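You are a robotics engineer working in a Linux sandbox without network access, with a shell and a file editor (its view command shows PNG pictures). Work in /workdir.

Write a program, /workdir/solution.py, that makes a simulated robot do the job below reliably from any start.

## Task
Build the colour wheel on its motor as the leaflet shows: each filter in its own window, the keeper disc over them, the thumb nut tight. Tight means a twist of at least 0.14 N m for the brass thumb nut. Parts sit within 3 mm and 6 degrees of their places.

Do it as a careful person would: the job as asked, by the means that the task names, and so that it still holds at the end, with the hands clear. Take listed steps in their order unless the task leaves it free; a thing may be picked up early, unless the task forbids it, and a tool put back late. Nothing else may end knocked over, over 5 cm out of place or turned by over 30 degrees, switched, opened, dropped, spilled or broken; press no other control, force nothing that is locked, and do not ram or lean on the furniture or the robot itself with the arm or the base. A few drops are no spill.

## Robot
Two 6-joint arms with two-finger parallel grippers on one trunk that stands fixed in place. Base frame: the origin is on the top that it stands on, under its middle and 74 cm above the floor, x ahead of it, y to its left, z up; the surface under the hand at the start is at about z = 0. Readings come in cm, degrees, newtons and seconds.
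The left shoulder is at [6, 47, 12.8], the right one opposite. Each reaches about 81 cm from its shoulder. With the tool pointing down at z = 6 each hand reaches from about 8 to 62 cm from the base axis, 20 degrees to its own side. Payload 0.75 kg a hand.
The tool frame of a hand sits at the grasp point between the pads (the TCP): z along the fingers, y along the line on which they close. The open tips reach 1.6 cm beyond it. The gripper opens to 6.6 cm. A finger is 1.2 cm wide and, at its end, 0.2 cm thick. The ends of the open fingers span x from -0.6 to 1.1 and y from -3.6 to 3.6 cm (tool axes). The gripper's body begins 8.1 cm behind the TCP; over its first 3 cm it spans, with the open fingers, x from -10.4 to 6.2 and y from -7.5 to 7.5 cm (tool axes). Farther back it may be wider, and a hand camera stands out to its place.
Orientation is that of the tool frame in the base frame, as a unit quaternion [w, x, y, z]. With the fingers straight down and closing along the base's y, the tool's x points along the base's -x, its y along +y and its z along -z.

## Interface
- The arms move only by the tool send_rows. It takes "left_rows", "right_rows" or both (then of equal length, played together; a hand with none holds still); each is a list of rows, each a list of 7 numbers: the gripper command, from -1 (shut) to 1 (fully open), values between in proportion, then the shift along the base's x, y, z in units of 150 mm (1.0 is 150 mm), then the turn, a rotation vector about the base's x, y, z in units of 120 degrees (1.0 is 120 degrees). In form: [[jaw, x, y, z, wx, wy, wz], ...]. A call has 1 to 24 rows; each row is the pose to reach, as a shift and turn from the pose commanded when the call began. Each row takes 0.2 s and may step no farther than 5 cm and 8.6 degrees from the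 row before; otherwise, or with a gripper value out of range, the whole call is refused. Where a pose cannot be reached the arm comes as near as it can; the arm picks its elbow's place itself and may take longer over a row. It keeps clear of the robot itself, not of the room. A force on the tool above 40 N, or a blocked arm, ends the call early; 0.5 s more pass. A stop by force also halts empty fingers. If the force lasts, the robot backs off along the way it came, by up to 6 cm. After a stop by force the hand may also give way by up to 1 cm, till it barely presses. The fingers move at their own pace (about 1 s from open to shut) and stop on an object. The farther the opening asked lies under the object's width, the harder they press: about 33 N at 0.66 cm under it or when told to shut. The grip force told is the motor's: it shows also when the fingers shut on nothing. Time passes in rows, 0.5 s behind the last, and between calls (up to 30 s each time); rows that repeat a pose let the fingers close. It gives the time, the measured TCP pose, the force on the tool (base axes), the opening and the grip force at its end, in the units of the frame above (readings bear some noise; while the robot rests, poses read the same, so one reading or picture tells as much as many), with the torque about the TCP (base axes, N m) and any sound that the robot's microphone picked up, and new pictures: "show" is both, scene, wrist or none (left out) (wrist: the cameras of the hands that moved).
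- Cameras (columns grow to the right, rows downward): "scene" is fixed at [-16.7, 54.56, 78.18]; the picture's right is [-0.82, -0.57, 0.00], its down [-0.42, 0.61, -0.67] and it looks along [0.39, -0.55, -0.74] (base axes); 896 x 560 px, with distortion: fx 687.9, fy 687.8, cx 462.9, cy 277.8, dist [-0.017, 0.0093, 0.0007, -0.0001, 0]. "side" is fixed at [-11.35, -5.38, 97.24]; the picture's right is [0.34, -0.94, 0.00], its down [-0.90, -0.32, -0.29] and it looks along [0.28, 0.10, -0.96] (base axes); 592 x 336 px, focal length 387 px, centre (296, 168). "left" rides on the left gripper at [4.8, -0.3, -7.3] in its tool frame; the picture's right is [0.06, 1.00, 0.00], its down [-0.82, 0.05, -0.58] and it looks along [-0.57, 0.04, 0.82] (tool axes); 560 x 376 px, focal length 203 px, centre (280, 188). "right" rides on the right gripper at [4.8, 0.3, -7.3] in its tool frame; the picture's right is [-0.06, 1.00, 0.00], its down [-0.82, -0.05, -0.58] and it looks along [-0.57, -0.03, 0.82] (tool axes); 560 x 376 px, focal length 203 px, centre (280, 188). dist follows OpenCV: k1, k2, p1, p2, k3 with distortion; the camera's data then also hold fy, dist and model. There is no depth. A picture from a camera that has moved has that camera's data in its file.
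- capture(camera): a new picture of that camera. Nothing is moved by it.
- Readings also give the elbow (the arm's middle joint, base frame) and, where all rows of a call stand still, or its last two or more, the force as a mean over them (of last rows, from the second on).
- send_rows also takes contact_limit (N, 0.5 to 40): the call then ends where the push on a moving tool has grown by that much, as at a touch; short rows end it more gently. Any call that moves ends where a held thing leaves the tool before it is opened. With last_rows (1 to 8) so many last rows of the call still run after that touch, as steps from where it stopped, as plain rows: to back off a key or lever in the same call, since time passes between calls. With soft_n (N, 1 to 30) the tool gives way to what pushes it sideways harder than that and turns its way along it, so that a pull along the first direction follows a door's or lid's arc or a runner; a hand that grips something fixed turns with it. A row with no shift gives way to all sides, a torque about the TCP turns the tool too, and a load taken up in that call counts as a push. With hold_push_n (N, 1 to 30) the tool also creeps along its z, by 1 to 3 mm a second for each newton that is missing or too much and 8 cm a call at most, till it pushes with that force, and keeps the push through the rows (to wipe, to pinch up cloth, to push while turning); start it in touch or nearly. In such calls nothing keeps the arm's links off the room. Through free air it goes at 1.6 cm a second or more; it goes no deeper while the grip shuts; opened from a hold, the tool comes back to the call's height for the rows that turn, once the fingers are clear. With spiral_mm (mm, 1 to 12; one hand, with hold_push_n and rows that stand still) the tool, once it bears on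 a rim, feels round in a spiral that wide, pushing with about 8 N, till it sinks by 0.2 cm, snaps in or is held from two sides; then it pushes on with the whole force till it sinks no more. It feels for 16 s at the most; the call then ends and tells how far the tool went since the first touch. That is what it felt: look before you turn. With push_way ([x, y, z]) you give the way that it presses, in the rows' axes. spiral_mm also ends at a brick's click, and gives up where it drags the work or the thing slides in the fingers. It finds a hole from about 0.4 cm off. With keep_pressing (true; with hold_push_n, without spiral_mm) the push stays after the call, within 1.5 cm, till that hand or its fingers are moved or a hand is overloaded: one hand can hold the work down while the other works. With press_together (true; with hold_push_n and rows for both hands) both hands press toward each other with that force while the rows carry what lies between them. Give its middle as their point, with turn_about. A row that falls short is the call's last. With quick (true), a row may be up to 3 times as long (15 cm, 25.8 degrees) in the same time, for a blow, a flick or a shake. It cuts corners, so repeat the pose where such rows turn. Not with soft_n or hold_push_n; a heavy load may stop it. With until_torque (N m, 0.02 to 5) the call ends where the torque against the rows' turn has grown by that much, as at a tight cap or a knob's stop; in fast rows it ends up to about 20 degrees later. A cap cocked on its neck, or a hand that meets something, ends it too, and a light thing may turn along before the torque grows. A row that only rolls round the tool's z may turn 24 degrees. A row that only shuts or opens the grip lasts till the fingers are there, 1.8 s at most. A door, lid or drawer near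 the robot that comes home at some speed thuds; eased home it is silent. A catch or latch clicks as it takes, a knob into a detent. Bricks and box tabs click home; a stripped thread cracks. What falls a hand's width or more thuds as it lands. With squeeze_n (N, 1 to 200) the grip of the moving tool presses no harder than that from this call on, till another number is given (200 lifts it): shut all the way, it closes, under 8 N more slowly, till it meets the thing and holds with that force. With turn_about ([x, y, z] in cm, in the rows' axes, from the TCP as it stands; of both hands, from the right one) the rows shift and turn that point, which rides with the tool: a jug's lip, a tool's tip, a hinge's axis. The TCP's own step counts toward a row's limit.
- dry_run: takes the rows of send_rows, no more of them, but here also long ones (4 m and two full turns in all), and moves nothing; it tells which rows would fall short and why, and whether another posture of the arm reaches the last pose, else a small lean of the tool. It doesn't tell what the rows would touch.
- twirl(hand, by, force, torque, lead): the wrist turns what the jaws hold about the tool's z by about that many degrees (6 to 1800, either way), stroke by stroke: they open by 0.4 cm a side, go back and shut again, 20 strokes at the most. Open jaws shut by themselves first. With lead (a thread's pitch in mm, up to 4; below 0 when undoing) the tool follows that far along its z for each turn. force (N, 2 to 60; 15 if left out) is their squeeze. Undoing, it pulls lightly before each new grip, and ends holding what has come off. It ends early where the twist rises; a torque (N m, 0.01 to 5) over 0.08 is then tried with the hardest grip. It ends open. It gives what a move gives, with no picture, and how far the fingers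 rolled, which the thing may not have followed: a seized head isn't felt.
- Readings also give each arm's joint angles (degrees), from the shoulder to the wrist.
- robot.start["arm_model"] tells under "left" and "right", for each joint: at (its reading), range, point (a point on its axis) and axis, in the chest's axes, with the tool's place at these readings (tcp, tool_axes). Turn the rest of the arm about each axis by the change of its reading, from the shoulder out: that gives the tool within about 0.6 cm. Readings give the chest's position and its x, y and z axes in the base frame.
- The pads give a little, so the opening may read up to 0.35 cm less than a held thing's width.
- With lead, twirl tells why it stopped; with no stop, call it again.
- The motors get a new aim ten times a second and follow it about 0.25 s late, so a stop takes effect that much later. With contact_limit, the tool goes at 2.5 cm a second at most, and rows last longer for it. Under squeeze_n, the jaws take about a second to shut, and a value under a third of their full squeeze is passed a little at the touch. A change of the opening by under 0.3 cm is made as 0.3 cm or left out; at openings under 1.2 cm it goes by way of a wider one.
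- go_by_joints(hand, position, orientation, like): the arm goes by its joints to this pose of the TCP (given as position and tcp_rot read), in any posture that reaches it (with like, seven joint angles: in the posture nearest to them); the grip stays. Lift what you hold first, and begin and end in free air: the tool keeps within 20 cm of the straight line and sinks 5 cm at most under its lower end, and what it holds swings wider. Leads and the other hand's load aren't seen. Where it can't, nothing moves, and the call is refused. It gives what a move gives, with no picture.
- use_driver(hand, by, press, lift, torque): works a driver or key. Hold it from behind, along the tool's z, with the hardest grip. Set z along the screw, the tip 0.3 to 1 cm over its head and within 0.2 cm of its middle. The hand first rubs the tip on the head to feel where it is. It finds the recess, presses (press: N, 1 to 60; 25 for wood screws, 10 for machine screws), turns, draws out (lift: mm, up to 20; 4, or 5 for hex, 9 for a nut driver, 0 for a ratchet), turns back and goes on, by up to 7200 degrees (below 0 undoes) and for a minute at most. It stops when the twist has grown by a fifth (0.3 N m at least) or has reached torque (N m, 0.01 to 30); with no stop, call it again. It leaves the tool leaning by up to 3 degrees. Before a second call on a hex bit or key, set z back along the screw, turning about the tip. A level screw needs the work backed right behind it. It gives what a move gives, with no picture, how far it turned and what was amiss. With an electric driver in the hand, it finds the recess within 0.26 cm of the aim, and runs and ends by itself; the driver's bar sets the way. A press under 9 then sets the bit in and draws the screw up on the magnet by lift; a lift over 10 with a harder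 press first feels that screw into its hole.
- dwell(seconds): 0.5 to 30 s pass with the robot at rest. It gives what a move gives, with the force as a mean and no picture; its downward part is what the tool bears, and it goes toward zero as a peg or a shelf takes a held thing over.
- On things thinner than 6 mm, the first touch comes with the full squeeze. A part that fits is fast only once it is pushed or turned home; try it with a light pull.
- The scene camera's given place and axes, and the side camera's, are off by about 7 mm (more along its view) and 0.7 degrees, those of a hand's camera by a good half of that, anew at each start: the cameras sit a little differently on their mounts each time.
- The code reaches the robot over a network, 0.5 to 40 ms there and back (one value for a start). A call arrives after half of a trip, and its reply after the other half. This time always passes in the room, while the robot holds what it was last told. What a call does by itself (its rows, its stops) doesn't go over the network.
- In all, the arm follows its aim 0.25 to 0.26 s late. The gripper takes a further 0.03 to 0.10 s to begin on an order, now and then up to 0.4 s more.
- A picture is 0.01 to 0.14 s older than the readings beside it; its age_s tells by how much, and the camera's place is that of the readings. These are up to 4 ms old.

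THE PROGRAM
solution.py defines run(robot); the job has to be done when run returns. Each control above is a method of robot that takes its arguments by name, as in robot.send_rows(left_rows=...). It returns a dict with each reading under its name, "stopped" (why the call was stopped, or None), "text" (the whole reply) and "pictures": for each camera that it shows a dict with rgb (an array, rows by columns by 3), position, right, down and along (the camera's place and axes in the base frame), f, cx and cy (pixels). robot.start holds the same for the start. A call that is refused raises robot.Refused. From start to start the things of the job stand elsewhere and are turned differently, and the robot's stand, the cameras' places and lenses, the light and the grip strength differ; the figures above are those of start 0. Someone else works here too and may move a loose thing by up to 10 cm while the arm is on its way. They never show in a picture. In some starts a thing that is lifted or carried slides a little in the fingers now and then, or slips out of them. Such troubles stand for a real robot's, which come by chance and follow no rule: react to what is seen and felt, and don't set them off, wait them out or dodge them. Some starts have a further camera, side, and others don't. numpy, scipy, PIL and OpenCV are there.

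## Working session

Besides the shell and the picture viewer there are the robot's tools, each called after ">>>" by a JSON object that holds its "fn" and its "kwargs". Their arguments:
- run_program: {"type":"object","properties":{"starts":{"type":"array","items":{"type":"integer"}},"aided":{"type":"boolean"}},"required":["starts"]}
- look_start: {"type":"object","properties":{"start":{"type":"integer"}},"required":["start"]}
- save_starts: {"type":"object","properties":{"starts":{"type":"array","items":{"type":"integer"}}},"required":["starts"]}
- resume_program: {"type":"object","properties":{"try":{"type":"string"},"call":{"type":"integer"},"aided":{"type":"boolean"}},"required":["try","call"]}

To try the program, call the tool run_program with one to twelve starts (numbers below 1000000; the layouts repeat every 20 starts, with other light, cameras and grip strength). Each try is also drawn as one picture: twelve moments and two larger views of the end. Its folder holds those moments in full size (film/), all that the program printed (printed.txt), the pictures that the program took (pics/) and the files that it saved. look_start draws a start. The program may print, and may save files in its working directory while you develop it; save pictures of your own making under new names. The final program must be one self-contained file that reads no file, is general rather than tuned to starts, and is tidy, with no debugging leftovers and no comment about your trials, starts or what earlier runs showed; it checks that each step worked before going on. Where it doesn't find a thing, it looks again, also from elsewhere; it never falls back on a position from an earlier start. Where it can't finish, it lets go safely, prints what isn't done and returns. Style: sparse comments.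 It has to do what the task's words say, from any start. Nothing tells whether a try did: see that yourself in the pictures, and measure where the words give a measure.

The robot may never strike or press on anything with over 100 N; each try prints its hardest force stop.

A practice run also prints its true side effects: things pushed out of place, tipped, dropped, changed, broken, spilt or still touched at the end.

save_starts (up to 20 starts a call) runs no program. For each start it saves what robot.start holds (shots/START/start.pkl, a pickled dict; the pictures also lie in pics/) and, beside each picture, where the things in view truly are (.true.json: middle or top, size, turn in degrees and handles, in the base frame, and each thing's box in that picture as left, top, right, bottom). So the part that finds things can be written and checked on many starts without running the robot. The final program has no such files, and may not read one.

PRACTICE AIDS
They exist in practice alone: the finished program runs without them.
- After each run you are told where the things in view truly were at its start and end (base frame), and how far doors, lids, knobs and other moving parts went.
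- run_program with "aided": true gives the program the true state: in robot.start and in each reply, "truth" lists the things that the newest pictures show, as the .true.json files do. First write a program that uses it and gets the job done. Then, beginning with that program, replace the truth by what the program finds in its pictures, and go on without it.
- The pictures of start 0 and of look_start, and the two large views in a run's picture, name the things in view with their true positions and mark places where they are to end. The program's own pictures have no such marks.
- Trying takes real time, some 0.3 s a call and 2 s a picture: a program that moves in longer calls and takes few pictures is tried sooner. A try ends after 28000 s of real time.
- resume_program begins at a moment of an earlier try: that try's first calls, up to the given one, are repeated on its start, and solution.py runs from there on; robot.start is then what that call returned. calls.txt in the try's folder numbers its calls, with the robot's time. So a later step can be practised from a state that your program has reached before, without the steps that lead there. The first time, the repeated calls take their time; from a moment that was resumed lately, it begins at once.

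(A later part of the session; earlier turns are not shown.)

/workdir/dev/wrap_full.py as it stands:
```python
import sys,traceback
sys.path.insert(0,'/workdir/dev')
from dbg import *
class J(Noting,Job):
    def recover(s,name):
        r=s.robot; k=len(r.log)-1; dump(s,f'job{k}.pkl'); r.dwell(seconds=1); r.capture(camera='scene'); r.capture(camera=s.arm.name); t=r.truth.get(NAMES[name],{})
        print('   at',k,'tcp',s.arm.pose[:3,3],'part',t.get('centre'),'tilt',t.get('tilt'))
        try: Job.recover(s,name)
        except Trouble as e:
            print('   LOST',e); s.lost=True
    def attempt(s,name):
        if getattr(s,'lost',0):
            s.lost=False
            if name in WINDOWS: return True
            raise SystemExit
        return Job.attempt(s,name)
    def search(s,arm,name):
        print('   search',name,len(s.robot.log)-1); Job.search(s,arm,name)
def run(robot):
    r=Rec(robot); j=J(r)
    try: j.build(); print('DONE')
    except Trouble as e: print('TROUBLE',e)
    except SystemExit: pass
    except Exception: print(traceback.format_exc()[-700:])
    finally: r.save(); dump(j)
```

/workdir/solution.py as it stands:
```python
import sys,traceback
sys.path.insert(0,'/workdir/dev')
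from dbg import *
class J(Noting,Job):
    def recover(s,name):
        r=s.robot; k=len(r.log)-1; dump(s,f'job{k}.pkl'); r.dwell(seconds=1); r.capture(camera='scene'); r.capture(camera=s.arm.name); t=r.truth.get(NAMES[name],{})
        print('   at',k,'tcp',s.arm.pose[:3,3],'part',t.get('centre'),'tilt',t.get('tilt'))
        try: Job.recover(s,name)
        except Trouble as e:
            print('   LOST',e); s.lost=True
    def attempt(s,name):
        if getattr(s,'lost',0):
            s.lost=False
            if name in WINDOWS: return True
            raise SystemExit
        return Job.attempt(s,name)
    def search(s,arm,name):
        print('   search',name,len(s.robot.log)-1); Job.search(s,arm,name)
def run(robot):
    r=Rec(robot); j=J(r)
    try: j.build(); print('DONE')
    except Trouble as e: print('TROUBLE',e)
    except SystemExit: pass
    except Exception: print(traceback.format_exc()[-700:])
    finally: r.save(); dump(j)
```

```bash
cd /workdir; cat dev/src/c_arm.py
```

```text
# ---------------------------------------------------------------- arms

class Arm:
    """One arm, with a model that turns its readings into true poses."""

    JOINTS = [0, 1, 3, 4, 5, 6]
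    # how far the joints trail their aims: by friction, and per N m of load by friction and sag
    FRICTION = np.radians([.15, .15, .44, .23, .22, .17])
    LOAD_FRICTION = np.radians([0, .095, 0, 0, 0, 0])
    SAG = np.radians([0, -.16, -.13, 0, 0, 0])
    # joint offsets, sag per N m, base pose, camera pose
    SPREAD = np.r_[[.04] * 6, [.008] * 6, 3., 3., .3, [.008] * 3, [.08] * 3, [.005] * 3]
    REACH = 58.6

    def __init__(self, robot, name):
        self.robot, self.name = robot, name
        start, model = robot.start, robot.start['arm_model'][name]
        chest = frame(start['chest position'], np.array(start['chest axes']).T)
        self.zero = np.radians(model['at'])[self.JOINTS]
        self.points = apply(chest, np.array(model['point'])[self.JOINTS])
        axes = np.array(model['axis'])[self.JOINTS] @ chest[:3, :3].T
        self.axes = axes / norm(axes, axis=1)[:, None]
        self.twists = np.zeros((6, 4, 4))
        for twist, axis, point in zip(self.twists, self.axes, self.points):
            twist[:3, :3], twist[:3, 3] = np.cross(np.eye(3), axis), np.cross(point, axis)
        self.home = chest @ frame(model['tcp'], Rotation.from_matrix(np.array(model['tool_axes']).T).as_matrix())
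        self.shoulder = self.points[1]
        self.wrist_length = norm(self.points[4] - self.home[:3, 3])
        self.roll_sense = -np.sign(self.axes[5] @ self.home[:3, 2])
        self.errors, self.sightings, self.mount = np.zeros(24), [], np.eye(4)
        self.slack, self.droop, self.jaw = np.zeros(6), np.zeros(6), 1.
        self.read(start)
        upright_hand = frame(rotation=tool_axes(heading(self.reading), 0))
        self.add_droop(gap(upright_hand, self.command(self.q))[3:].clip(-.03, .03))

    def chain(self, q):
        """Nominal tool pose, Jacobian and joint points."""
        d = (q - self.zero)[:, None, None]
        links = np.eye(4) + np.sin(d) * self.twists + (1 - np.cos(d)) * self.twists @ self.twists
        for i in range(1, 6):
            links[i] = links[i - 1] @ links[i]
        axes = np.einsum('ijk,ik->ij', links[:, :3, :3], self.axes)
        points = np.einsum('ijk,ik->ij', links[:, :3, :3], self.points) + links[:, :3, 3]
        tool = links[5] @ self.home
        return tool, np.vstack([np.cross(axes, tool[:3, 3] - points).T, axes.T]), points

    def weight(self, q):
        """Rough torque of the arm's own weight on each joint."""
        tool, jacobian, points = self.chain(q)
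        masses = np.array([0, .8, .35, .4, .12, .6])
        centres = np.vstack([(points[:5] + points[1:]) / 2, apply(tool, (-1, 0, -9))])
        levers = np.triu(masses * np.ones((6, 1)))[..., None] * (centres - points[:, None])
        return (np.cross(levers.sum(1), (0, 0, -.098)) * jacobian[3:].T).sum(1)

    def true(self, q, errors=None, weight=None):
        errors = self.errors if errors is None else errors
        weight = self.weight(q) if weight is None else weight
        tool, jacobian, _ = self.chain(q + errors[:6] + errors[6:12] * weight)
        return frame(self.points[1]) @ nudge(errors[12:18]) @ frame(-self.points[1]) @ tool, jacobian

    def solve(self, pose, q):
        for _ in range(12):
            tool, jacobian = self.true(q)
            miss = gap(pose, tool)
            if norm(miss[:3]) + 20 * norm(miss[3:]) < .003:
                break
            change = np.linalg.solve(jacobian.T @ jacobian + 1e-5 * np.eye(6), jacobian.T @ miss)
            q = q + change / max(1, np.abs(change).max() / .3)
            q[2] = max(q[2], .12)
        return q

    def read(self, reply):
        w, x, y, z = reply[self.name + '_tcp_rot']
        self.reading = frame(reply[self.name + '_position'], Rotation.from_quat([x, y, z, w]).as_matrix())
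        self.width = reply[self.name + '_width']
        self.torque = -self.reading[:3, 2] @ reply[self.name + '_ft_torque']
        q = np.radians(reply[self.name + '_joint angles'])[self.JOINTS]
        tool, jacobian, _ = self.chain(q)
        trust = np.repeat([1 / .007, 1 / .0006], 3) ** 2
        self.q = q + np.linalg.solve(jacobian.T * trust @ jacobian + np.eye(6) / .0005 ** 2,
                                     jacobian.T * trust @ gap(self.reading, tool))
        self.pose = self.true(self.q)[0]

    def camera(self, seen_from, tool, errors):
        return tool @ seen_from @ self.mount @ nudge(errors[18:])

    def look(self, cover=True):
        picture = self.robot.capture(camera=self.name)['pictures'][self.name]
        self.seen_from = inv(self.reading) @ camera_pose(picture)
        view = View(picture, self.camera(self.seen_from, self.pose, self.errors))
        if cover:
            view.cover_fingers(view.pose @ inv(self.seen_from @ self.mount), self.width)
        return view

    def learn(self, camera):
        """Fits the model to all true camera poses so far, of which this is the latest."""
        self.sightings.append((self.q, self.weight(self.q), self.seen_from, camera))
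        noise = np.repeat([.04, .002], 3)

        def misses(x):
            errors = x * self.SPREAD
            terms = [x]
            for q, weight, seen_from, measured in self.sightings:
                expected = self.camera(seen_from, self.true(q, errors, weight)[0], errors)
                miss = gap(expected @ inv(seen_from), measured @ inv(seen_from)) / noise
                terms.append(miss / (1 + miss @ miss / 25) ** .25)
            return np.concatenate(terms)

        self.errors = least_squares(misses, self.errors / self.SPREAD, method='lm', xtol=1e-3).x * self.SPREAD
        self.pose, self.shoulder = self.true(self.q)[0], self.points[1] + self.errors[12:15]

    def twist(self, poses):
        """Roll of the hand from the arm's plane, in degrees."""
        wrist = poses[..., :3, 3] - self.wrist_length * poses[..., :3, 2] - self.shoulder
        return wrap(heading(poses) - np.degrees(np.arctan2(wrist[..., 1], wrist[..., 0])))

    def stretch(self, poses):
        return norm(poses[..., :3, 3] - self.wrist_length * poses[..., :3, 2] - self.shoulder, axis=-1)

    def add_droop(self, rotation):
        """The hand hangs a little askew of its command; the wrist's aims allow for that."""
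        self.droop[3:] += np.linalg.solve(self.chain(self.q)[1][3:, 3:], rotation)

    def friction(self, q):
        return self.FRICTION + self.LOAD_FRICTION * np.abs(self.weight(q))

    def command(self, aim):
        return self.chain(aim + self.SAG * self.weight(aim) + self.droop)[0]

    def send(self, aims, free=True, **options):
        """Commands the joint aims in turn; returns whether a rising torque ended that."""
        aims = list(aims)
        while aims:
            aim, rows = self.q + self.slack, []
            origin = pose = self.command(aim)
            while aims and len(rows) < 20:
                step = gap(self.command(aims[0]), pose)
                parts = np.ceil(max(norm(step[:3]) / 4.2, np.degrees(norm(step[3:])) / 7.6))
                aim = aim + (aims[0] - aim) / parts if parts > 1 else aims.pop(0)
                pose = self.command(aim)
                step = gap(pose, origin)
                rows.append([self.jaw, *map(float, step[:3] / 15), *map(float, np.degrees(step[3:]) / 120)])
            reply = self.robot.send_rows(**{self.name + '_rows': rows}, **options)
            self.read(reply)
            if reply['stopped']:
                self.resume()
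                if 'until_torque' in options and 'torque' in reply['stopped']:
                    return True
                raise Trouble(reply['stopped'])
            self.slack = aim - self.q
            if free:
                limit = 1.2 * self.friction(self.q)
                excess = self.slack - np.clip(self.slack, -limit, limit)
                self.slack -= excess
                self.add_droop(self.chain(self.q)[1][3:] @ excess)
        return False

    def resume(self):
        """After a stop the commanded pose is the measured one."""
        self.slack = -self.SAG * self.weight(self.q) - self.droop

    def drive(self, joints, free=True, rest=1, **options):
        """Runs through joint angles, each joint led by as much as its friction holds it back."""
        aims, q, lead = [], self.q, self.slack
        for goal in joints:
            full = np.sign(goal - q) * self.friction(goal)
            lead = lead + (full - lead) * np.minimum(np.abs(goal - q) / .002, 1)
            aims.append(goal + lead)
            q = goal
        return self.send(aims + aims[-1:] * rest, free, **options)

    def follow(self, poses, **options):
        joints = [self.q]
        for pose in poses:
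            joints.append(self.solve(pose, joints[-1]))
        return self.drive(joints[1:], **options)

    def straight(self, goal, pace=1.5, **options):
        step = gap(goal, self.pose)
        count = int(max(norm(step[:3]) / pace, np.degrees(norm(step[3:])) / 6)) + 1
        return self.follow([frame(self.pose[:3, 3] + t * step[:3], turn(t * step[3:]) @ self.pose[:3, :3])
                            for t in np.arange(1, count + 1) / count], **options)

    def settle(self, goal, within=.1, height=.15, tries=7):
        for _ in range(tries):
            miss = gap(goal, self.pose)
            level = abs(miss[2]) < height
            if norm(miss[:2]) < within and level and norm(miss[3:]) < .015:
                break
            self.drive([self.solve(raised(goal, -miss[2] * level), self.q)], rest=0)

    def steer(self, point, target):
        """Turns of waist, shoulder and wrist that bring a point of the tool to the target, and their levers."""
        jacobian = self.true(self.q)[1]
        levers = (jacobian[:3] + np.cross(jacobian[3:].T, self.pose[:3, :3] @ point).T) * (1, 1, 0, 0, 1, 0)
        return np.linalg.pinv(levers) @ (target - apply(self.pose, point)), norm(levers, axis=0)

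    def aim(self, point, target, within=.04):
        """Joints move in jerks, so as few as possible set the point where the shoulder alone leads on."""
        for count in range(16):
            turns, levers = self.steer(point, target)
            turns *= (np.abs(turns * levers) > within + .003 * count) * (1, 0, 0, 0, 1, 0)
            if not turns.any():
                break
            self.drive([self.q + turns], rest=0)

    def sink(self, point, target):
        turns, levers = self.steer(point, target)
        shares = np.linspace(0, 1, int(abs(turns[1] * levers[1]) / .2) + 2)[1:, None]
        self.drive(self.q + shares * turns * (0, 1, 0, 0, 0, 0), free=False)

    def relax(self):
        self.send([self.q], free=False)

    def screw(self, degrees, pace=7., **options):
        """Rolls the hand clockwise, and lets it sink as the nut does."""
        step = np.linalg.solve(self.chain(self.q)[1], (0, 0, -degrees * THREAD_LEAD / 360, 0, 0, 0))
        step[5] -= self.roll_sense * np.radians(degrees)
        shares = np.linspace(0, 1, int(abs(degrees) / pace) + 2)[1:, None]
        return self.send(self.q + self.slack + shares * step, free=False, **options)

    def grip(self, width, **options):
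        self.jaw = float(np.clip(width / 3.3 - 1, -1, 1))
        return self.send([self.q + self.slack] * 2, free=False, **options)
```

```bash
cd /workdir; cat dev/src/d_room.py
```

```text
# ---------------------------------------------------------------- room and routes

def hand_points(width):
    """Points on the fingers, the camera and the gripper's body, in the tool frame."""
    outer, inner = finger_corners(width, (0, .4, .8, 1.4, 2.2, 3.2, 4.4, 5.6, 7, 8.4))
    back = np.c_[inner[:, 0], outer[:, 1:]]
    finger = np.vstack([outer, inner, back, (outer + back) / 2, (3 * back + outer) / 4])
    rim = outline([(-10.4, -7.5, 0), (6.2, -7.5, 0), (6.2, 7.5, 0), (-10.4, 7.5, 0)], 9)[:, :3]
    return np.vstack([finger, finger * (1, -1, 1), rim - (0, 0, 8.1), rim - (0, 0, 14),
                      [(x, y, -6) for x in (3, 6.5) for y in (-2.2, 0, 2.2)]])


def load_points(shape, held):
    return apply(held, np.vstack([ring(r, low, 8 + int(3 * r))[:, :3] for r, low, _ in shape.solids]))


class Room:
    """Where things are, and how far a hand keeps from them."""

    TRUNK = np.array([(0, 0, 5.8, 5), (0, 0, 4.5, 12), (0, 0, 2.8, 200), (6, 47, 9, 16), (6, -47, 9, 16)])

    def __init__(self):
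        self.plate, self.leaflet, self.parts = None, None, {}
        self.trunk = self.TRUNK + (0, 0, 2, 0)

    def anchor(self, left, right):
        """Places the trunk by the measured shoulders."""
        across = left - right
        base = flat(*(left + right)[:2] / 2, np.degrees(np.arctan2(-across[0], across[1]))) @ flat(-6, 0)
        self.trunk = np.c_[apply(base, self.TRUNK[:, :3])[:, :2], self.TRUNK[:, 2:]]

    def pillars(self, skip=None):
        """The low things as upright cylinders: x, y, radius, top."""
        found = [(*pose[:2, 3], r, pose[2, 3] + top)
                 for name, pose in self.parts.items() if name != skip for r, _, top in SHAPES[name].solids]
        if self.plate is not None:
            found += [(*self.plate[:2, 3], r, top) for r, _, top in PLATE.solids]
            found.append((*apply(self.plate, POST_MARK)[:2], 1., 5.))
        return np.reshape(found, (-1, 4))

    @staticmethod
    def distances(points, pillars):
        """Sideways and upward distance of each point from each pillar."""
        x, y, radius, top = np.transpose(pillars)
        return np.hypot(points[..., :1] - x, points[..., 1:2] - y) - radius, points[..., 2:] - top

    def low_clearance(self, points, skip=None):
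        clear = np.maximum(*self.distances(points, self.pillars(skip))).min(-1, initial=9)
        if self.plate is not None:
            clear = np.minimum(clear, (np.abs(apply(inv(self.plate), points)) - (9, 8.5, .8)).max(-1))
        return clear.min(-1)

    def tall_clearance(self, points):
        clear = np.maximum(*self.distances(points, self.trunk)).min(-1)
        if self.leaflet is not None:
            x, y, z = np.moveaxis(apply(inv(self.leaflet), points), -1, 0)
            board = np.max([.5 * z - .866 * x + .1, np.abs(y) - 21, z - 26.6, x - 20], 0)
            clear = np.minimum(clear, board)
        return clear.min(-1)

    def strain(self, arm, poses, width, skip=None):
        """How awkward each tool pose is; infinite if it is out of reach or hits something."""
        points = carry(poses, hand_points(width))
        low, tall = self.low_clearance(points, skip), self.tall_clearance(points)
        stretch, twist = arm.stretch(poses), np.abs(arm.twist(poses))
        cost = (6 * np.maximum(.9 - low, 0) ** 2 + .3 * np.maximum(3.5 - tall, 0) ** 2
                + .3 * np.maximum(stretch - 56, 0) ** 2 + .5 * (twist / 130) ** 4)
        fine = (low > .05) & (tall > .5) & (stretch < arm.REACH) & (stretch > 20) & (twist < 158)
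        return np.where(fine, cost, np.inf)

    def route(self, arm, goal, points, skip=None):
        """Tool poses to the goal: over the low things and around the tall ones."""
        start = arm.pose
        roll = arm.roll_sense * np.degrees(arm.q[5])
        twists = roll + wrap(arm.twist(start) - roll), arm.twist(goal)
        rests = [yawed(-heading(pose)) @ pose[:3, :3] for pose in (start, goal)]
        swing = Rotation.from_matrix(rests[1] @ rests[0].T).as_rotvec()
        detours = [(0, 0, 0)] + [yawed(a) @ (r, 0, 0) for r in (5, 10, 16) for a in range(0, 360, 45)]
        best = None
        for detour in detours:
            for begin, end in ((0, 1), (0, .5), (.5, 1), (.3, .7)):
                turning = max(abs(twists[1] - twists[0]), np.degrees(norm(swing))) / (end - begin)
                count = int(max((norm(gap(goal, start)[:3]) + 2 * norm(detour)) / 3, turning / 7)) + 2
                poses = np.tile(np.eye(4), (count + 1, 1, 1))
                for pose, t in zip(poses, np.linspace(0, 1, count + 1)):
                    s = np.clip((t - begin) / (end - begin), 0, 1)
                    pose[:3, 3] = start[:3, 3] + t * (goal - start)[:3, 3] + np.sin(np.pi * t) * np.array(detour)
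                    pose[:3, :3] = turn(s * swing) @ rests[0]
                    for _ in range(3):
                        more = wrap(twists[0] + s * (twists[1] - twists[0]) - arm.twist(pose))
                        pose[:3, :3] = yawed(more) @ pose[:3, :3]
                poses[:, 2, 3] += self.hurdles(poses, points, skip)
                tall = self.tall_clearance(carry(poses, points))
                flaw = (max(min(2.5, tall[0], tall[-1]) - tall.min(), 0)
                        + max(arm.stretch(poses).max() - max(arm.REACH + 1, arm.stretch(start)), 0))
                if best is None or flaw < best[0] - .1:
                    best = flaw, poses
                if flaw < .2:
                    return [*best[1], goal]
        return [*best[1], goal]

    def hurdles(self, poses, points, skip):
        """How far each pose has to rise to pass over the low things."""
        beside, above = self.distances(carry(poses, points), self.pillars(skip))
        need = np.where(beside < 1.5, 1.5 - above, 0).max((1, 2), initial=0)
        apart = norm(poses[:, None, :2, 3] - poses[:, :2, 3], axis=2)
        return np.maximum(need - .7 * np.maximum(apart - 3, 0), 0).max(1)


def carry(poses, points):
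    return np.einsum('nij,pj->npi', poses[:, :3, :3], points) + poses[:, None, :3, 3]


def grasp_pose(shape, place, yaw, lean):
    """Tool pose with the pads' ends on the upper part of the thing's grip."""
    axes = tool_axes(yaw, lean)
    pad = (0 if shape is NUT else .3, 0, 1.15)
    height = shape.grip[1] - .45 + .5 * abs(np.sin(np.radians(lean)))
    return frame(apply(place, (0, 0, height)) - axes @ pad, axes)


def viewpoint(target, distance, yaw, lean):
    """Tool pose whose camera has the target in the clear upper half of its picture."""
    axes = tool_axes(yaw, lean)
    return frame(np.asarray(target) - axes @ (4.8 - .21 * distance, 0, distance - 7.3), axes)
```

```bash
cd /workdir; cat dev/src/e_job.py
```

```text
# ---------------------------------------------------------------- the job

OPEN, TORQUE = 6.6, .14
STEPS = ('wheel', *FILTER_STEPS, 'keeper', 'nut')
SUPPORTS = dict(nut='keeper', keeper='wheel', **{colour: 'wheel' for colour in WINDOWS})
TABLE = (28, 0), (38, 52)
Plan = namedtuple('Plan', 'cost yaw lean arm')


class Job:
    def __init__(self, robot):
        self.robot, self.room = robot, Room()
        self.arms = [Arm(robot, 'left'), Arm(robot, 'right')]
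        self.arm, self.views = self.arms[1], []

    def note(self, what, **things):
        pass

    def travel(self, arm, goal, load=None, skip=None):
        for other in self.arms:
            if other is not arm and norm(other.pose[:2, 3] - other.shoulder[:2]) > 24:
                self.park(other)
        self.move(arm, goal, load, skip)

    def move(self, arm, goal, load=None, skip=None):
        points = hand_points(arm.width)
        if load is not None:
            points = np.vstack([points, load])
        arm.follow(self.room.route(arm, goal, points, skip))

    def park(self, arm):
        side = np.sign(arm.shoulder[1])
        self.move(arm, frame((*arm.shoulder[:2] + (19, -6 * side), 20), tool_axes(-15 * side, 0)))

    def calibrate_fingers(self, arm):
        sightings = []
        for width in (3., OPEN):
            arm.grip(width)
            view = arm.look(cover=False)
            view.pose = frame(rotation=arm.seen_from[:3, :3])
            sightings.append((view, Shape(finger_edges(arm.width) - (*arm.seen_from[:3, 3], 0, 0, 0), [], None)))
        found = fit(sightings, np.eye(4), (.4, .4, .4, .4, .4, .4), (22, 16, 12, 8, 5, 3, 2, 2))
        self.note('fingers', sightings=sightings, found=found)
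        if found.share > .6:
            arm.mount = inv(view.pose) @ inv(found.pose) @ view.pose

    def gaze(self, arm, target, distance, twists=(0, 45, -45, 90, -90), leans=(0, 12, 24)):
        """Brings the camera to look at a point on the table; returns whether it could."""
        target = np.array([*target[:2], 0.])
        outward = np.degrees(np.arctan2(*(target - arm.shoulder)[1::-1]))
        options = [(twist, lean, back) for twist in twists for lean in leans for back in range(0, 13, 2)]
        poses = np.array([viewpoint(target - back * yawed(outward)[:, 0], distance, outward + twist, lean)
                          for twist, lean, back in options])
        cost = self.room.strain(arm, poses, OPEN) + np.abs(options) @ (.003, .04, .3)
        if not np.isfinite(cost.min()):
            return False
        self.travel(arm, poses[cost.argmin()])
        return True

    def sight_plate(self, arm, view):
        plate, doubt = self.room.plate, 4 if arm.sightings else 9
        chart, yaws = Chart([view], plate[:2, 3], doubt, .3), heading(plate) + np.arange(-doubt, doubt + 1) * 2
        for _, guess in chart.peaks(chart.match(PLATE, yaws, blur=1.5), yaws, 3):
            found = fit_plate(view, guess)
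            self.note('plate', sightings=[(view, PLATE)], found=found)
            if found.share > .65 and found.count > 60:
                view.pose = plate @ inv(found.pose) @ view.pose
                view.jaws = None
                arm.learn(view.pose)
                self.views.append(view)
                return

    def find_plate(self, arm):
        yaws = np.arange(0, 180, 3)
        for spot in ((24, 0), (24, -14), (24, 14), (38, 0), (38, -20), (14, -20)):
            if not self.gaze(arm, spot, 32, leans=(20, 10)):
                continue
            view = arm.look()
            chart = Chart([view], spot, 20, .4)
            guesses = chart.peaks(chart.match(PLATE, yaws, blur=1.2), yaws, 3)
            found = max((fit_plate(view, guess @ flat(0, 0, yaw)) for _, guess in guesses for yaw in (0, 90)),
                        key=lambda f: f.count * f.share)
            self.note('find plate', sightings=[(view, PLATE)], found=found)
            if found.share > .8 and found.count > 90:
                self.room.plate = upright(found.pose)
                return self.sight_plate(arm, view)
        raise Trouble('the motor plate is not to be seen')

    def orient_plate(self):
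        """The plate looks alike from both ends but for the red mark on its index post."""
        def redness(plate):
            return Chart(self.views, apply(plate, POST_MARK), .3, .1).colour('red', POST_MARK[2], 0).mean()

        self.note('marks', a=redness(self.room.plate), b=redness(self.room.plate @ flat(0, 0, 180)))
        self.room.plate = max((self.room.plate @ flat(0, 0, yaw) for yaw in (0, 180)), key=redness)

    def calibrate(self, arm):
        for distance, twist, lean in ((30, 0, 20), (26, -75, 0), (22, -140, -10), (24, -40, 20), (24, 0, 0),
                                      (26, 75, 0), (22, 140, -10), (24, 40, 20), (21, 0, 8)):
            if self.gaze(arm, self.room.plate[:2, 3], distance, [twist], [lean]):
                self.sight_plate(arm, arm.look())
        if len(arm.sightings) < 3:
            raise Trouble(f'the {arm.name} camera cannot make out the motor plate')

    def sweep(self, arm, spots=((46, 40), (42, 15), (26, 35), (28, 90))):
        """Pictures of the table at (radius, bearing toward the other arm) around an arm."""
        views = []
        for radius, bearing in spots:
            target = arm.shoulder + yawed(-np.sign(arm.shoulder[1]) * bearing) @ (radius, 0, 0)
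            if self.gaze(arm, target, 32):
                views.append(arm.look())
        return views

    def find_leaflet(self):
        chart, yaws = Chart(self.views, (40, 0), (36, 45), .5), np.arange(-90, 91, 2.5)
        score, guess = chart.peaks(chart.spots(LEAFLET_SPOTS, yaws), yaws)[0]
        if score > .35:
            found = fit([(view, LEAFLET) for view in self.views], guess, (1, 1, .1, .3, .3, 3), (6, 4, 3, 2, 2))
            self.room.leaflet = upright(found.pose)
        self.note('leaflet', score=score, at=guess[:2, 3])

    def survey(self):
        for arm in self.arms:
            self.park(arm)
            self.calibrate_fingers(arm)
        self.find_plate(self.arms[1])
        for arm in self.arms[::-1]:
            self.calibrate(arm)
            self.find_leaflet()
            self.views += self.sweep(arm)
        self.orient_plate()
        self.room.anchor(*(arm.shoulder for arm in self.arms))
        for name in STEPS:
            self.seek(self.views, name, *TABLE)

    # ------------------------------------------------------------ finding

    def blockers(self, skip=None):
        solids = [s for name, pose in self.room.parts.items() if name != skip
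                  for s in solids_of(SHAPES[name], pose, .1)]
        return solids + solids_of(PLATE, self.room.plate)[1:]

    def seek(self, views, name, centre, half):
        """Finds a part that lies on the table; returns whether it did."""
        shape, chart = SHAPES[name], Chart(views, centre, half, .3)
        yaws = np.arange(0, 40, 8) if name == 'wheel' else (0,)
        places = chart.places(1)[..., None, :]
        free = (self.room.tall_clearance(places) > .5) & (self.room.low_clearance(places + (0, 0, -1), name) > -.1)
        coarse = chart.stain(name) if name in HUES else chart.match(shape, yaws)
        found = []
        for _, guess in chart.peaks(coarse * free, yaws, 3):
            fine = Chart(views, guess[:2, 3], 1, .1)
            turns = heading(guess) + np.add.outer(np.arange(0, 360, 40), np.arange(-6, 7, 2)).ravel()
            turns = turns if name == 'wheel' else yaws
            score = fine.match(shape, turns)
            found += fine.peaks((score + fine.stain(name)) / 2 - .12 if name in HUES else score, turns)
        score, pose = max(found, key=lambda f: f[0])
        self.note('seek ' + name, scores=[f[0] for f in found], at=pose[:2, 3], yaw=heading(pose))
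        if score > .36:
            self.room.parts[name] = pose
        return score > .36

    def search(self, arm, name):
        """Looks for a part around its last place, then all over the table."""
        last, views = self.room.parts.pop(name, None), []
        for twists in ((0, 30, -30), (90, -90, 60, -60)):
            if last is not None and self.gaze(arm, last[:2, 3], 28, twists):
                views.append(arm.look())
                if self.seek(views, name, last[:2, 3], 15):
                    return
        for looker in (arm, *(a for a in self.arms if a is not arm)):
            views += self.sweep(looker, ((50, 70), (46, 40), (42, 15), (26, 35), (28, 90), (44, 90)))
            if self.seek(views, name, *TABLE):
                return
        raise Trouble(f'the {name} is not to be seen')

    def locate(self, arm, name, radius):
        """Measures a part from close by; returns whether it is still near its last place."""
        view, shape, last = arm.look(), SHAPES[name], self.room.parts[name]
        chart = Chart([view], last[:2, 3], radius, .1)
        yaws = heading(last) + np.arange(-6, 7, 2) if name == 'wheel' else (0,)
        score, guess = chart.peaks(chart.stain(name) if name in HUES else chart.match(shape, yaws), yaws)[0]
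        found = best_fit([(view, shape)], guess, (.3, .3, .2, .5, .5, 3), .35)
        self.note('locate ' + name, sightings=[(view, shape)], found=found, score=score)
        if score > .2 and found.share > .5:
            self.room.parts[name] = upright(found.pose, found.pose[2, 3])
            return True
        return False

    def in_hand(self, arm, name, held):
        """Pose of the part in the tool frame."""
        view, shape = arm.look(), SHAPES[name]
        found = best_fit([(view, shape)], arm.pose @ held, (.3, .3, .12, 1, 1, 3), .2)
        new = inv(arm.pose) @ found.pose
        self.note('held ' + name, sightings=[(view, shape)], found=found, change=gap(new, held) * np.repeat([1, 57.3], 3), width=arm.width)
        if found.share < .4:
            raise Trouble(f'the {name} is not in the hand as expected')
        return new, view

    # ------------------------------------------------------------ handling

    def jaws(self, name):
        return 2 * SHAPES[name].grip[0] + 1.3

    def rate(self, arm, name, place, yaws, lean, width, rise):
        poses = np.array([grasp_pose(SHAPES[name], place, yaw, lean) for yaw in yaws])
        above = self.room.strain(arm, raised(poses, rise), width, name)
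        return self.room.strain(arm, poses, width, name) + np.where(np.isfinite(above), 0, np.inf)

    def plan(self, arm, name, source, target):
        """The best grasp with which this arm can both take and put the part."""
        yaws, best = np.arange(0, 360, 7.5), Plan(np.inf, 0, 0, arm)
        for lean in (0,) if name == 'nut' and target[2, 3] > 1 else (0, 6, -6, 12, -12, 18, -18, 24, -24):
            if best.cost < (abs(lean) / 12) ** 1.5:
                break
            take = self.rate(arm, name, source, yaws, lean, self.jaws(name), 2)
            put = self.rate(arm, name, target, yaws + heading(target) - heading(source), lean,
                            self.jaws(name) - .6, 5 if name not in WINDOWS else 2)
            cost = take + (put if name == 'wheel' else put.min()) + (abs(lean) / 12) ** 1.5
            if cost.min() < best.cost:
                best = Plan(cost.min(), yaws[cost.argmin()], lean, arm)
        return best

    def best_plan(self, name, source, target):
        return min((self.plan(arm, name, source, target) for arm in self.arms), key=lambda plan: plan.cost)

    def free_spots(self, name):
        """Places with room for the part, those nearest to both arms first."""
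        spots = Chart([], (24, 0), (24, 30), 2).places(0).reshape(-1, 1, 3)
        size = SHAPES[name].solids[0][0]
        spots = spots[(self.room.low_clearance(spots - (0, 0, .01), name) > size + 2.5)
                      & (self.room.tall_clearance(spots) > size + 6), 0]
        far = np.max([norm(spots - arm.shoulder, axis=1) for arm in self.arms], 0)
        return [frame(spot) for spot in spots[np.argsort(far)]]

    def next_move(self, name):
        """Plan and target: the part's seat, or else a place from which that can be reached."""
        source, seat = self.room.parts[name], self.seat(name)
        best = self.best_plan(name, source, seat)
        cost, target = best.cost - 3.5, seat
        for spot in self.free_spots(name)[:24:2] if cost > 2.5 else ():
            first = self.best_plan(name, source, spot)
            total = first.cost + self.best_plan(name, spot, seat).cost
            if total < cost:
                cost, best, target = total, first, spot
        if not np.isfinite(cost):
            raise Trouble(f'the {name} is out of reach')
        self.note('plan ' + name, cost=best.cost, yaw=best.yaw, lean=best.lean, arm=best.arm.name, target=target[:3, 3])
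        return best, target

    def take(self, name, plan):
        """Grasps and lifts the part; returns its pose in the tool frame, or None if it has gone."""
        shape, parts, arm = SHAPES[name], self.room.parts, plan.arm

        def grasp(height):
            return raised(grasp_pose(shape, parts[name], plan.yaw, plan.lean), height)

        if arm.width < OPEN - .3:
            arm.grip(OPEN)
        self.travel(arm, grasp(4.5))
        if not self.locate(arm, name, 2):
            return None
        arm.jaw = self.jaws(name) / 3.3 - 1
        arm.straight(grasp(1.5), 1.)
        if not self.locate(arm, name, 1):
            return None
        arm.settle(grasp(1.3), .25, .3)
        arm.straight(grasp(.1), .4)
        arm.settle(grasp(0), .15)
        self.note('grasp', miss=gap(arm.pose, grasp(0)) * np.repeat([1, 57.3], 3))
        arm.grip(0, squeeze_n=200)
        held = inv(arm.pose) @ parts[name]
        held[1, 3] = 0
        if abs(arm.width - 2 * shape.grip[0] + .15) > .4:
            raise Trouble(f'the grasp of the {name} missed')
        arm.straight(raised(arm.pose, 2.5), .8)
        return self.in_hand(arm, name, held)[0]

    def seat(self, name):
        """Where the part belongs."""
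        if name in WINDOWS:
            return self.room.parts['wheel'] @ frame((*window_centre(name), DISC_TOP - PLUG))
        if name == 'wheel':
            return raised(self.room.plate, COLLAR_TOP)
        return raised(self.room.parts[SUPPORTS[name]], HUB_TOP if name == 'keeper' else KEEPER_TOP)

    def put_pose(self, arm, name, held, target, rise):
        """The best tool pose that has the held part at the target, turned any way."""
        yaws = (0,) if name == 'wheel' else np.arange(0, 360, 5)
        poses = np.array([target @ flat(0, 0, yaw) @ inv(held) for yaw in yaws])
        cost = self.room.strain(arm, raised(poses, .3), self.jaws(name) - .6, name)
        cost += np.where(np.isfinite(self.room.strain(arm, raised(poses, rise), arm.width, name)), 0, np.inf)
        if not np.isfinite(cost.min()):
            raise Trouble(f'the {arm.name} arm cannot put the {name} in its place')
        return poses[cost.argmin()]

    def sight(self, view, name, blockers=()):
        """Measures a mounted part; returns whether it is where it was."""
        sightings, blockers = [(view, SHAPES[name])], self.blockers(name) + list(blockers)
        found = fit(sightings, self.room.parts[name], (.15, .15, .04, .3, .3, 2), (7, 5, 3, 2, 2), blockers)
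        self.note('sight ' + name, sightings=sightings, found=found, blockers=blockers)
        if found.share > .5:
            self.room.parts[name] = upright(found.pose, self.room.parts[name][2, 3])
        return found.share > .5

    def carry_over(self, arm, name, held, target, rise):
        goal = self.put_pose(arm, name, held, target, rise)
        self.travel(arm, raised(goal, rise), load_points(SHAPES[name], held), name)

    def aligned(self, arm, name, held, target):
        """Tool pose that has the held part at the target, a round one turned as it is now."""
        if name != 'wheel':
            target = flat(*target[:2, 3], heading(arm.pose @ held), target[2, 3])
        return target @ inv(held)

    def enter(self, arm, name, held, mouth, shift=0.):
        """Leads the held part into the mouth of its seat, that high over it; returns its pose in the hand."""
        for attempt in range(9):
            held, view = self.in_hand(arm, name, held)
            if name in SUPPORTS:
                self.sight(view, SUPPORTS[name], solids_of(SHAPES[name], arm.pose @ held, .15))
            target = self.seat(name) @ frame(yawed(137 * attempt) @ (.04 * (attempt > 1) * attempt ** .7, 0, 0) + (shift, 0, mouth))
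            above = raised(self.aligned(arm, name, held, target), .4)
            arm.straight(above, .6)
            arm.settle(above, .2, .2, 3)
            point = held[:3, 3]
            arm.aim(point, target[:3, 3])
            self.note('above', miss=apply(arm.pose, point) - target[:3, 3], turn=np.degrees(gap(arm.pose, above)[3:]))
            arm.sink(point, target[:3, 3] - (0, 0, .65))
            self.note('below', miss=apply(arm.pose, point) - target[:3, 3])
            if apply(arm.pose, point)[2] < target[2, 3] - .33:
                return held
            arm.straight(raised(above, .3), .4)
        raise Trouble(f'the {name} does not go in')

    def press(self, arm, name, held, target):
        """Lowers the held part until it rests; returns how far over the target that is."""
        goal = self.aligned(arm, name, held, frame((*(arm.pose @ held)[:2, 3], target[2, 3]), target[:3, :3]))
        arm.straight(raised(goal, -.25), .3, free=False)
        self.note('pressed', miss=(arm.pose @ held)[:3, 3] - target[:3, 3])
        return (arm.pose @ held)[2, 3] - target[2, 3]

    def release(self, arm, name, place):
        self.room.parts[name] = place
        arm.relax()
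        arm.grip(self.jaws(name) - .6)
        arm.straight(raised(arm.pose, 3), .8)

    def set_down(self, arm, name, held, spot):
        self.carry_over(arm, name, held, spot, 2.5)
        held, _ = self.in_hand(arm, name, held)
        self.press(arm, name, held, spot)
        self.release(arm, name, upright(arm.pose @ held))

    def put(self, arm, name, held):
        mouth = PLUG if name in WINDOWS else SHAFT_TOP - self.seat(name)[2, 3]
        self.carry_over(arm, name, held, self.seat(name), mouth + 1.4)
        held = self.enter(arm, name, held, mouth, -.11 if name == 'wheel' else 0)
        if name == 'wheel':
            held = self.enter(arm, name, held, FLAT_TOP - COLLAR_TOP)
        if name == 'nut':
            self.tighten(arm, held)
        else:
            self.press(arm, name, held, self.seat(name))
        self.release(arm, name, self.seat(name))
        if not self.seated(arm.look(), name):
            raise Trouble(f'the {name} does not sit in its place')

    def seated(self, view, name):
        seat, sightings, blockers = self.seat(name), [(view, SHAPES[name])], self.blockers(name)
        found = best_fit(sightings, seat, (.3, .3, .3, 3, 3, 3), .2, blockers)
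        miss = gap(found.pose, seat)
        self.note('check ' + name, sightings=sightings, found=found, blockers=blockers, off=miss[:3])
        return found.share > .45 and norm(miss[:2]) < .35 and abs(miss[2]) < .35 and tilt(found.pose) < 6

    def stroke(self, arm):
        """Headings of the hand over the nut, from one end of its free roll to the other."""
        nut = frame(self.room.parts['nut'][:3, 3])
        twists = np.arange(145, -136, -5)
        yaws = twists + heading(arm.pose) - arm.twist(arm.pose)
        poses = np.array([grasp_pose(NUT, nut, yaw, 0) for yaw in yaws])
        free = self.room.tall_clearance(carry(poses, hand_points(self.jaws('nut')))) > 1
        now = np.abs(twists - arm.twist(arm.pose)).argmin()
        runs = label(free | (np.arange(len(free)) == now))[0]
        return yaws[runs == runs[now]]

    def regrip(self, arm, held, yaws):
        """Lets the nut go, rolls back and takes it again."""
        nut = frame((arm.pose @ held)[:3, 3])
        arm.relax()
        arm.grip(self.jaws('nut'))
        arm.follow([grasp_pose(NUT, nut, yaw, 0) for yaw in yaws[::-1]])
        view = arm.look()
        found = best_fit([(view, NUT)], nut, (.3, .3, .1, .3, .3, 3), .3)
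        self.note('turned nut', sightings=[(view, NUT)], found=found)
        if found.share < .5 or norm(gap(found.pose, nut)[:3]) > .7:
            raise Trouble('the nut has come off the shaft')
        nut = frame(found.pose[:3, 3])
        goal = grasp_pose(NUT, nut, yaws[0], 0)
        arm.settle(goal, .2, .15, 3)
        arm.aim((0, 0, 1), apply(goal, (0, 0, 1)), .06)
        arm.grip(0, squeeze_n=15)
        arm.relax()
        return inv(arm.pose) @ nut

    def cinch(self, arm, squeeze, friction):
        """Turns on in small steps, the grip being the torque's limit; returns the torque reached."""
        arm.grip(0, squeeze_n=squeeze)
        torques = []
        while len(torques) < 9 and (len(torques) < 3 or np.median(torques[-3:]) < TORQUE + .08):
            arm.screw(2.5)
            torques.append(arm.torque - friction)
        self.note('cinch', torques=torques, friction=friction, squeeze=squeeze)
        return np.median(torques[-3:])

    def tighten(self, arm, held):
        """Runs the nut down stroke by stroke, pressing so that the plate stays put, and tightens it."""
        self.room.parts['nut'] = arm.pose @ held
        yaws, frictions, squeeze = self.stroke(arm), [], 19
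        last = arm.twist(grasp_pose(NUT, frame(self.seat('nut')[:3, 3]), yaws[-1], 0))
        arm.sink(held[:3, 3], self.seat('nut')[:3, 3] + (0, 0, .1))
        for _ in range(8 + 360 // len(yaws)):
            if not arm.screw(arm.twist(arm.pose) - last, until_torque=.1):
                frictions.append(arm.torque)
            elif (arm.pose @ held)[2, 3] < self.seat('nut')[2, 3] + .35:
                arm.sink(held[:3, 3], (arm.pose @ held)[:3, 3] - (0, 0, .6))
                if self.cinch(arm, squeeze, np.clip(np.median(frictions or [.1]), .03, .15)) > TORQUE + .05:
                    return
                squeeze += 4
            held = self.regrip(arm, held, yaws)
            arm.sink(held[:3, 3], (arm.pose @ held)[:3, 3] - (0, 0, .6))
        raise Trouble('the nut does not get tight')

    # ------------------------------------------------------------ the steps

    def attempt(self, name):
        """Brings the part one move nearer to its seat; returns whether it is there."""
        if name not in self.room.parts:
            self.search(self.arm, name)
        plan, target = self.next_move(name)
        self.arm = plan.arm
        held = self.take(name, plan)
        if held is None:
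            self.search(plan.arm, name)
        elif target[2, 3] < 1:
            self.set_down(plan.arm, name, held, target)
        else:
            self.put(plan.arm, name, held)
            return True
        return False

    def recover(self, name):
        arm = self.arm
        self.room.parts[name] = upright(arm.pose)
        arm.grip(OPEN)
        arm.straight(raised(arm.pose, 5))
        self.search(arm, name)

    def mount(self, name):
        for _ in range(8):
            try:
                if self.attempt(name):
                    return
            except Trouble as trouble:
                print(f'{name}: {trouble}')
                self.recover(name)
        raise Trouble(f'the {name} could not be mounted')

    def build(self):
        self.survey()
        for name in STEPS:
            self.mount(name)
        self.park(self.arm)


def run(robot):
    Job(robot).build()
```

```bash
cd /workdir; cat dev/dbg.py dev/rp.py dev/build.py dev/mont.py dev/zoom.py dev/path.py
```

```text
import sys,time,pickle,cv2,numpy as np
import core
from core import *
np.set_printoptions(precision=2,suppress=True,linewidth=170)
class Rec:
    def __init__(s,r): s._r=r; s.start=r.start; s.Refused=r.Refused; s.log=[('start',{},r.start)]; s.truth={t['name']:t for t in r.start.get('truth',[])}
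    def __getattr__(s,n):
        f=getattr(s._r,n)
        def g(**k):
            o=f(**k); s.log.append((n,k,o))
            for t in o.get('truth',[]): s.truth[t['name']]=t
            if o.get('stopped'): print('   STOP',len(s.log)-1,n,o['stopped'])
            return o
        return g
    def save(s): pickle.dump(s.log,open('log.pkl','wb'))
NAMES={'wheel':'filter wheel','keeper':'keeper disc','nut':'brass thumb nut',**{c:c+' filter' for c in WINDOWS}}
def tpose(t): return flat(t['centre'][0],t['centre'][1],t['yaw']+90,t['foot_top_z'][0])
def draw(view,shape,found,sc=2,blockers=()):
    im=view.rgb[:,:,::-1].astype(np.float32); im=255*(im/255)**.7
    im[view.free==0]=im[view.free==0]*.8+(50,0,0)
    im=cv2.resize(im.clip(0,255).astype(np.uint8),None,fx=sc,fy=sc,interpolation=cv2.INTER_CUBIC)
    P=apply(found.pose,shape.edges[:,:3]); ok=view.sees(P,solids_of(shape,found.pose)+list(blockers)); uv=view.project(P)
    for i,u in enumerate(uv):
        if ok[i]: cv2.circle(im,(int(round((u[0]+.5)*sc*16-8)),int(round((u[1]+.5)*sc*16-8))),14,(0,255,0) if i in found.hits else (0,0,255),-1,cv2.LINE_AA,4)
    return im
class Noting:
    count=0
    def note(s,what,sightings=None,found=None,blockers=(),**k):
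        n=len(s.robot.log)-1
        txt=' '.join(f'{a}={np.round(np.float64(b),2) if not isinstance(b,(str,type(None))) else b}' for a,b in k.items())
        if found is not None:
            txt=f'share {found.share:.2f} n {found.count} at {found.pose[:3,3]} yaw {heading(found.pose):.1f} tilt {tilt(found.pose):.1f} '+txt
            Noting.count+=1
            cv2.imwrite(f'f{n:03d}_{Noting.count}_{what.replace(" ","_")}.jpg',draw(*sightings[-1],found,blockers=blockers),[1,92])
        nm=what.split()[-1]; T=s.robot.truth
        if nm in NAMES and NAMES[nm] in T and 'motor plate' in T and s.room.plate is not None and not what.startswith('plan'):
            tp=s.room.plate@inv(tpose(T['motor plate']))@tpose(T[NAMES[nm]]); txt+=f' TRUE {tp[:3,3]} {heading(tp):.0f}'
        open('notes.txt','a').write(f'[{n}] {what}: {txt}\n')
def load_views(run):
    fixed,V,T,err=pickle.load(open(run+'/views.pkl','rb'))
    for v in V: v.soft=cv2.GaussianBlur(16*np.sqrt(v.rgb.astype(np.float32)+4),(0,0),.7)
    return [View(p,camera_pose(p)) for p in fixed],V,T
def leaf_truth(T): return tpose(T['colour wheel leaflet'])@frame((-9.65,0,0))
def dump(j,name='job.pkl'):
    pickle.dump(dict(room=j.room,arms=[{k:v for k,v in a.__dict__.items() if k!='robot'} for a in j.arms]),open(name,'wb'))
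def restore(j,name):
    d=pickle.load(open(name,'rb')); j.room=d['room']
    for a,s in zip(j.arms,d['arms']): a.__dict__.update(s); a.read(j.robot.start)
def view_at(run,k,job=None):
    """Calibrated wrist view of call k of a run, with the arm."""
    log=LOGS.setdefault(run,None) or pickle.load(open(f'/workdir/runs/{run}/log.pkl','rb')); LOGS[run]=log
    class R:
        start=log[k][2]; 
        def capture(s,camera): return log[k][2]
    r=R(); r.start=log[0][2]; j=Job(r); r.start={a:b for e in log[:k+1] for a,b in e[2].items()}; restore(j,job or f'/workdir/runs/{run}/job.pkl')
    arm=next(a for a in j.arms if a.name==log[k][1]['camera'])
    T={t['name']:t for e in log[:k+1] for t in e[2].get('truth',[])}
    tr=lambda n: j.room.plate@inv(tpose(T['motor plate']))@flat(*T[NAMES[n]]['centre'][:2],T[NAMES[n]]['yaw']+90,T[NAMES[n]]['centre'][2]-T[NAMES[n]]['size'][2]/2)
    return arm.look(),arm,j,tr
LOGS={}
def resumed(J,r,run,k,job='job.pkl'):
    log=pickle.load(open(f'/workdir/runs/{run}/log.pkl','rb')); r.start=log[0][2]; j=J(r)
    r.start={a:b for e in log[:k+1] for a,b in e[2].items()}; restore(j,f'/workdir/runs/{run}/{job}')
    r.truth.update({t['name']:t for e in log[:k+1] for t in e[2].get('truth',[])})
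    return j
"""python dev/rp.py run : replays a run through the current code (notes to /tmp/rp)"""
import sys,os,shutil,traceback; sys.path.insert(0,'/workdir/dev')
from replay import *
def replay(run,cls=None,fn='build'):
    r=Replay('/workdir/runs/'+run); shutil.rmtree('/tmp/rp',ignore_errors=True); os.makedirs('/tmp/rp'); os.chdir('/tmp/rp')
    class J(Noting,cls or Job): pass
    j=J(r)
    try: getattr(j,fn)()
    except (EOFError,AssertionError) as e: print('end of replay',len(r.log),e)
    return j
if __name__=='__main__':
    for run in sys.argv[1:]:
        replay(run); os.system('tail -n 3 notes.txt')
import glob
open('/workdir/dev/core.py','w').write(''.join(open(f).read() for f in sorted(glob.glob('/workdir/dev/src/*.py'))))
import sys,cv2,numpy as np,os
# usage: mont.py out cols scale files...
out,cols,sc=sys.argv[1],int(sys.argv[2]),float(sys.argv[3])
ims=[]
for f in sys.argv[4:]:
    im=cv2.imread(f); im=cv2.resize(im,(int(560*sc),int(376*sc)),interpolation=cv2.INTER_CUBIC if sc>1 else cv2.INTER_AREA)
    cv2.putText(im,os.path.basename(f)[:-4],(4,14),0,0.5,(0,255,255),1); ims.append(im)
while len(ims)%cols: ims.append(ims[0]*0)
cv2.imwrite(out,np.vstack([np.hstack(ims[i:i+cols]) for i in range(0,len(ims),cols)]))
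import sys,cv2,numpy as np
# zoom.py out scale file:x0,y0,x1,y1[:gamma] ...
out,sc=sys.argv[1],int(sys.argv[2]); ims=[]
for a in sys.argv[3:]:
    p=a.split(':'); x0,y0,x1,y1=map(int,p[1].split(','))
    im=cv2.imread(p[0])[y0:y1,x0:x1]
    if len(p)>2: im=(255*(im/255.)**float(p[2])).astype(np.uint8)
    im=cv2.resize(im,None,fx=sc,fy=sc,interpolation=cv2.INTER_CUBIC)
    for x in range((x0//10+1)*10,x1,10):
        cv2.line(im,(int((x-x0+.5)*sc),0),(int((x-x0+.5)*sc),6),(0,255,255),1)
        if x%20==0: cv2.putText(im,str(x),(int((x-x0)*sc)-10,18),0,0.4,(0,255,255),1)
    for y in range((y0//10+1)*10,y1,10):
        cv2.line(im,(0,int((y-y0+.5)*sc)),(6,int((y-y0+.5)*sc)),(0,255,255),1)
        if y%20==0: cv2.putText(im,str(y),(8,int((y-y0)*sc)+6),0,0.4,(0,255,255),1)
    ims.append(im)
H=max(i.shape[0] for i in ims)
cv2.imwrite(out,np.hstack([np.pad(i,((0,H-i.shape[0]),(0,4),(0,0))) for i in ims]))
import sys; sys.path.insert(0,'/workdir/dev')
from dbg import *
log=pickle.load(open(sys.argv[1]+'/log.pkl','rb'))
for i in range(int(sys.argv[2]),min(int(sys.argv[3])+1,len(log))):
    n,k,o=log[i]; print('---',i,n,{a:b for a,b in k.items() if 'rows' not in a})
    for h in ('left','right'):
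        if h+'_rows' in k:
            if len(sys.argv)>4: print(np.array(k[h+'_rows'])*[1,15,15,15,120,120,120])
            print(h,o['time_s'],o[h+'_position'],o[h+'_contact_force'],o[h+'_ft_torque'],o[h+'_width'],o[h+'_grasp_force'],o['stopped'])
    if n!='capture' and (o.get('stopped') or n!='send_rows' or 'sound' in o['text']): print(o['text'][:1200])
```

View /workdir/start0/pics/000_scene.png

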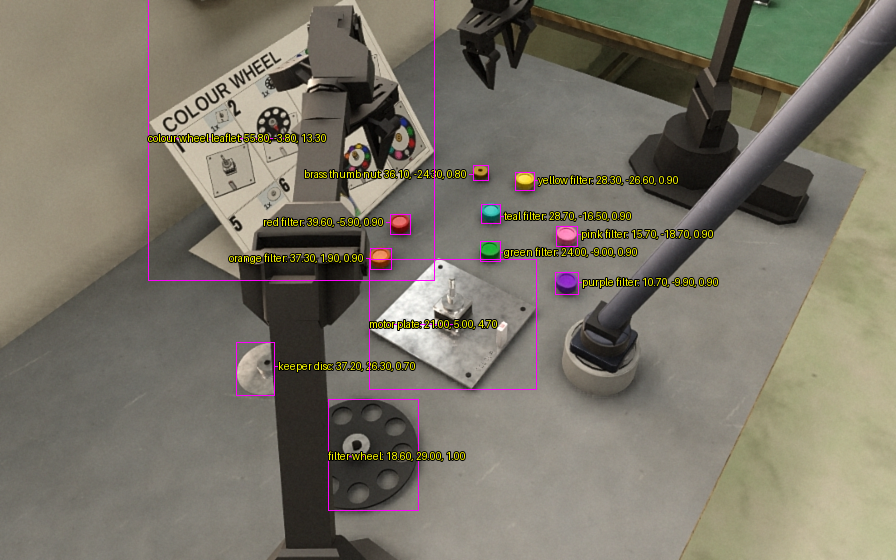

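```bash
cd /workdir; python dev/build.py; cp dev/wrap_full.py solution.py
```

```text
(no output)
```

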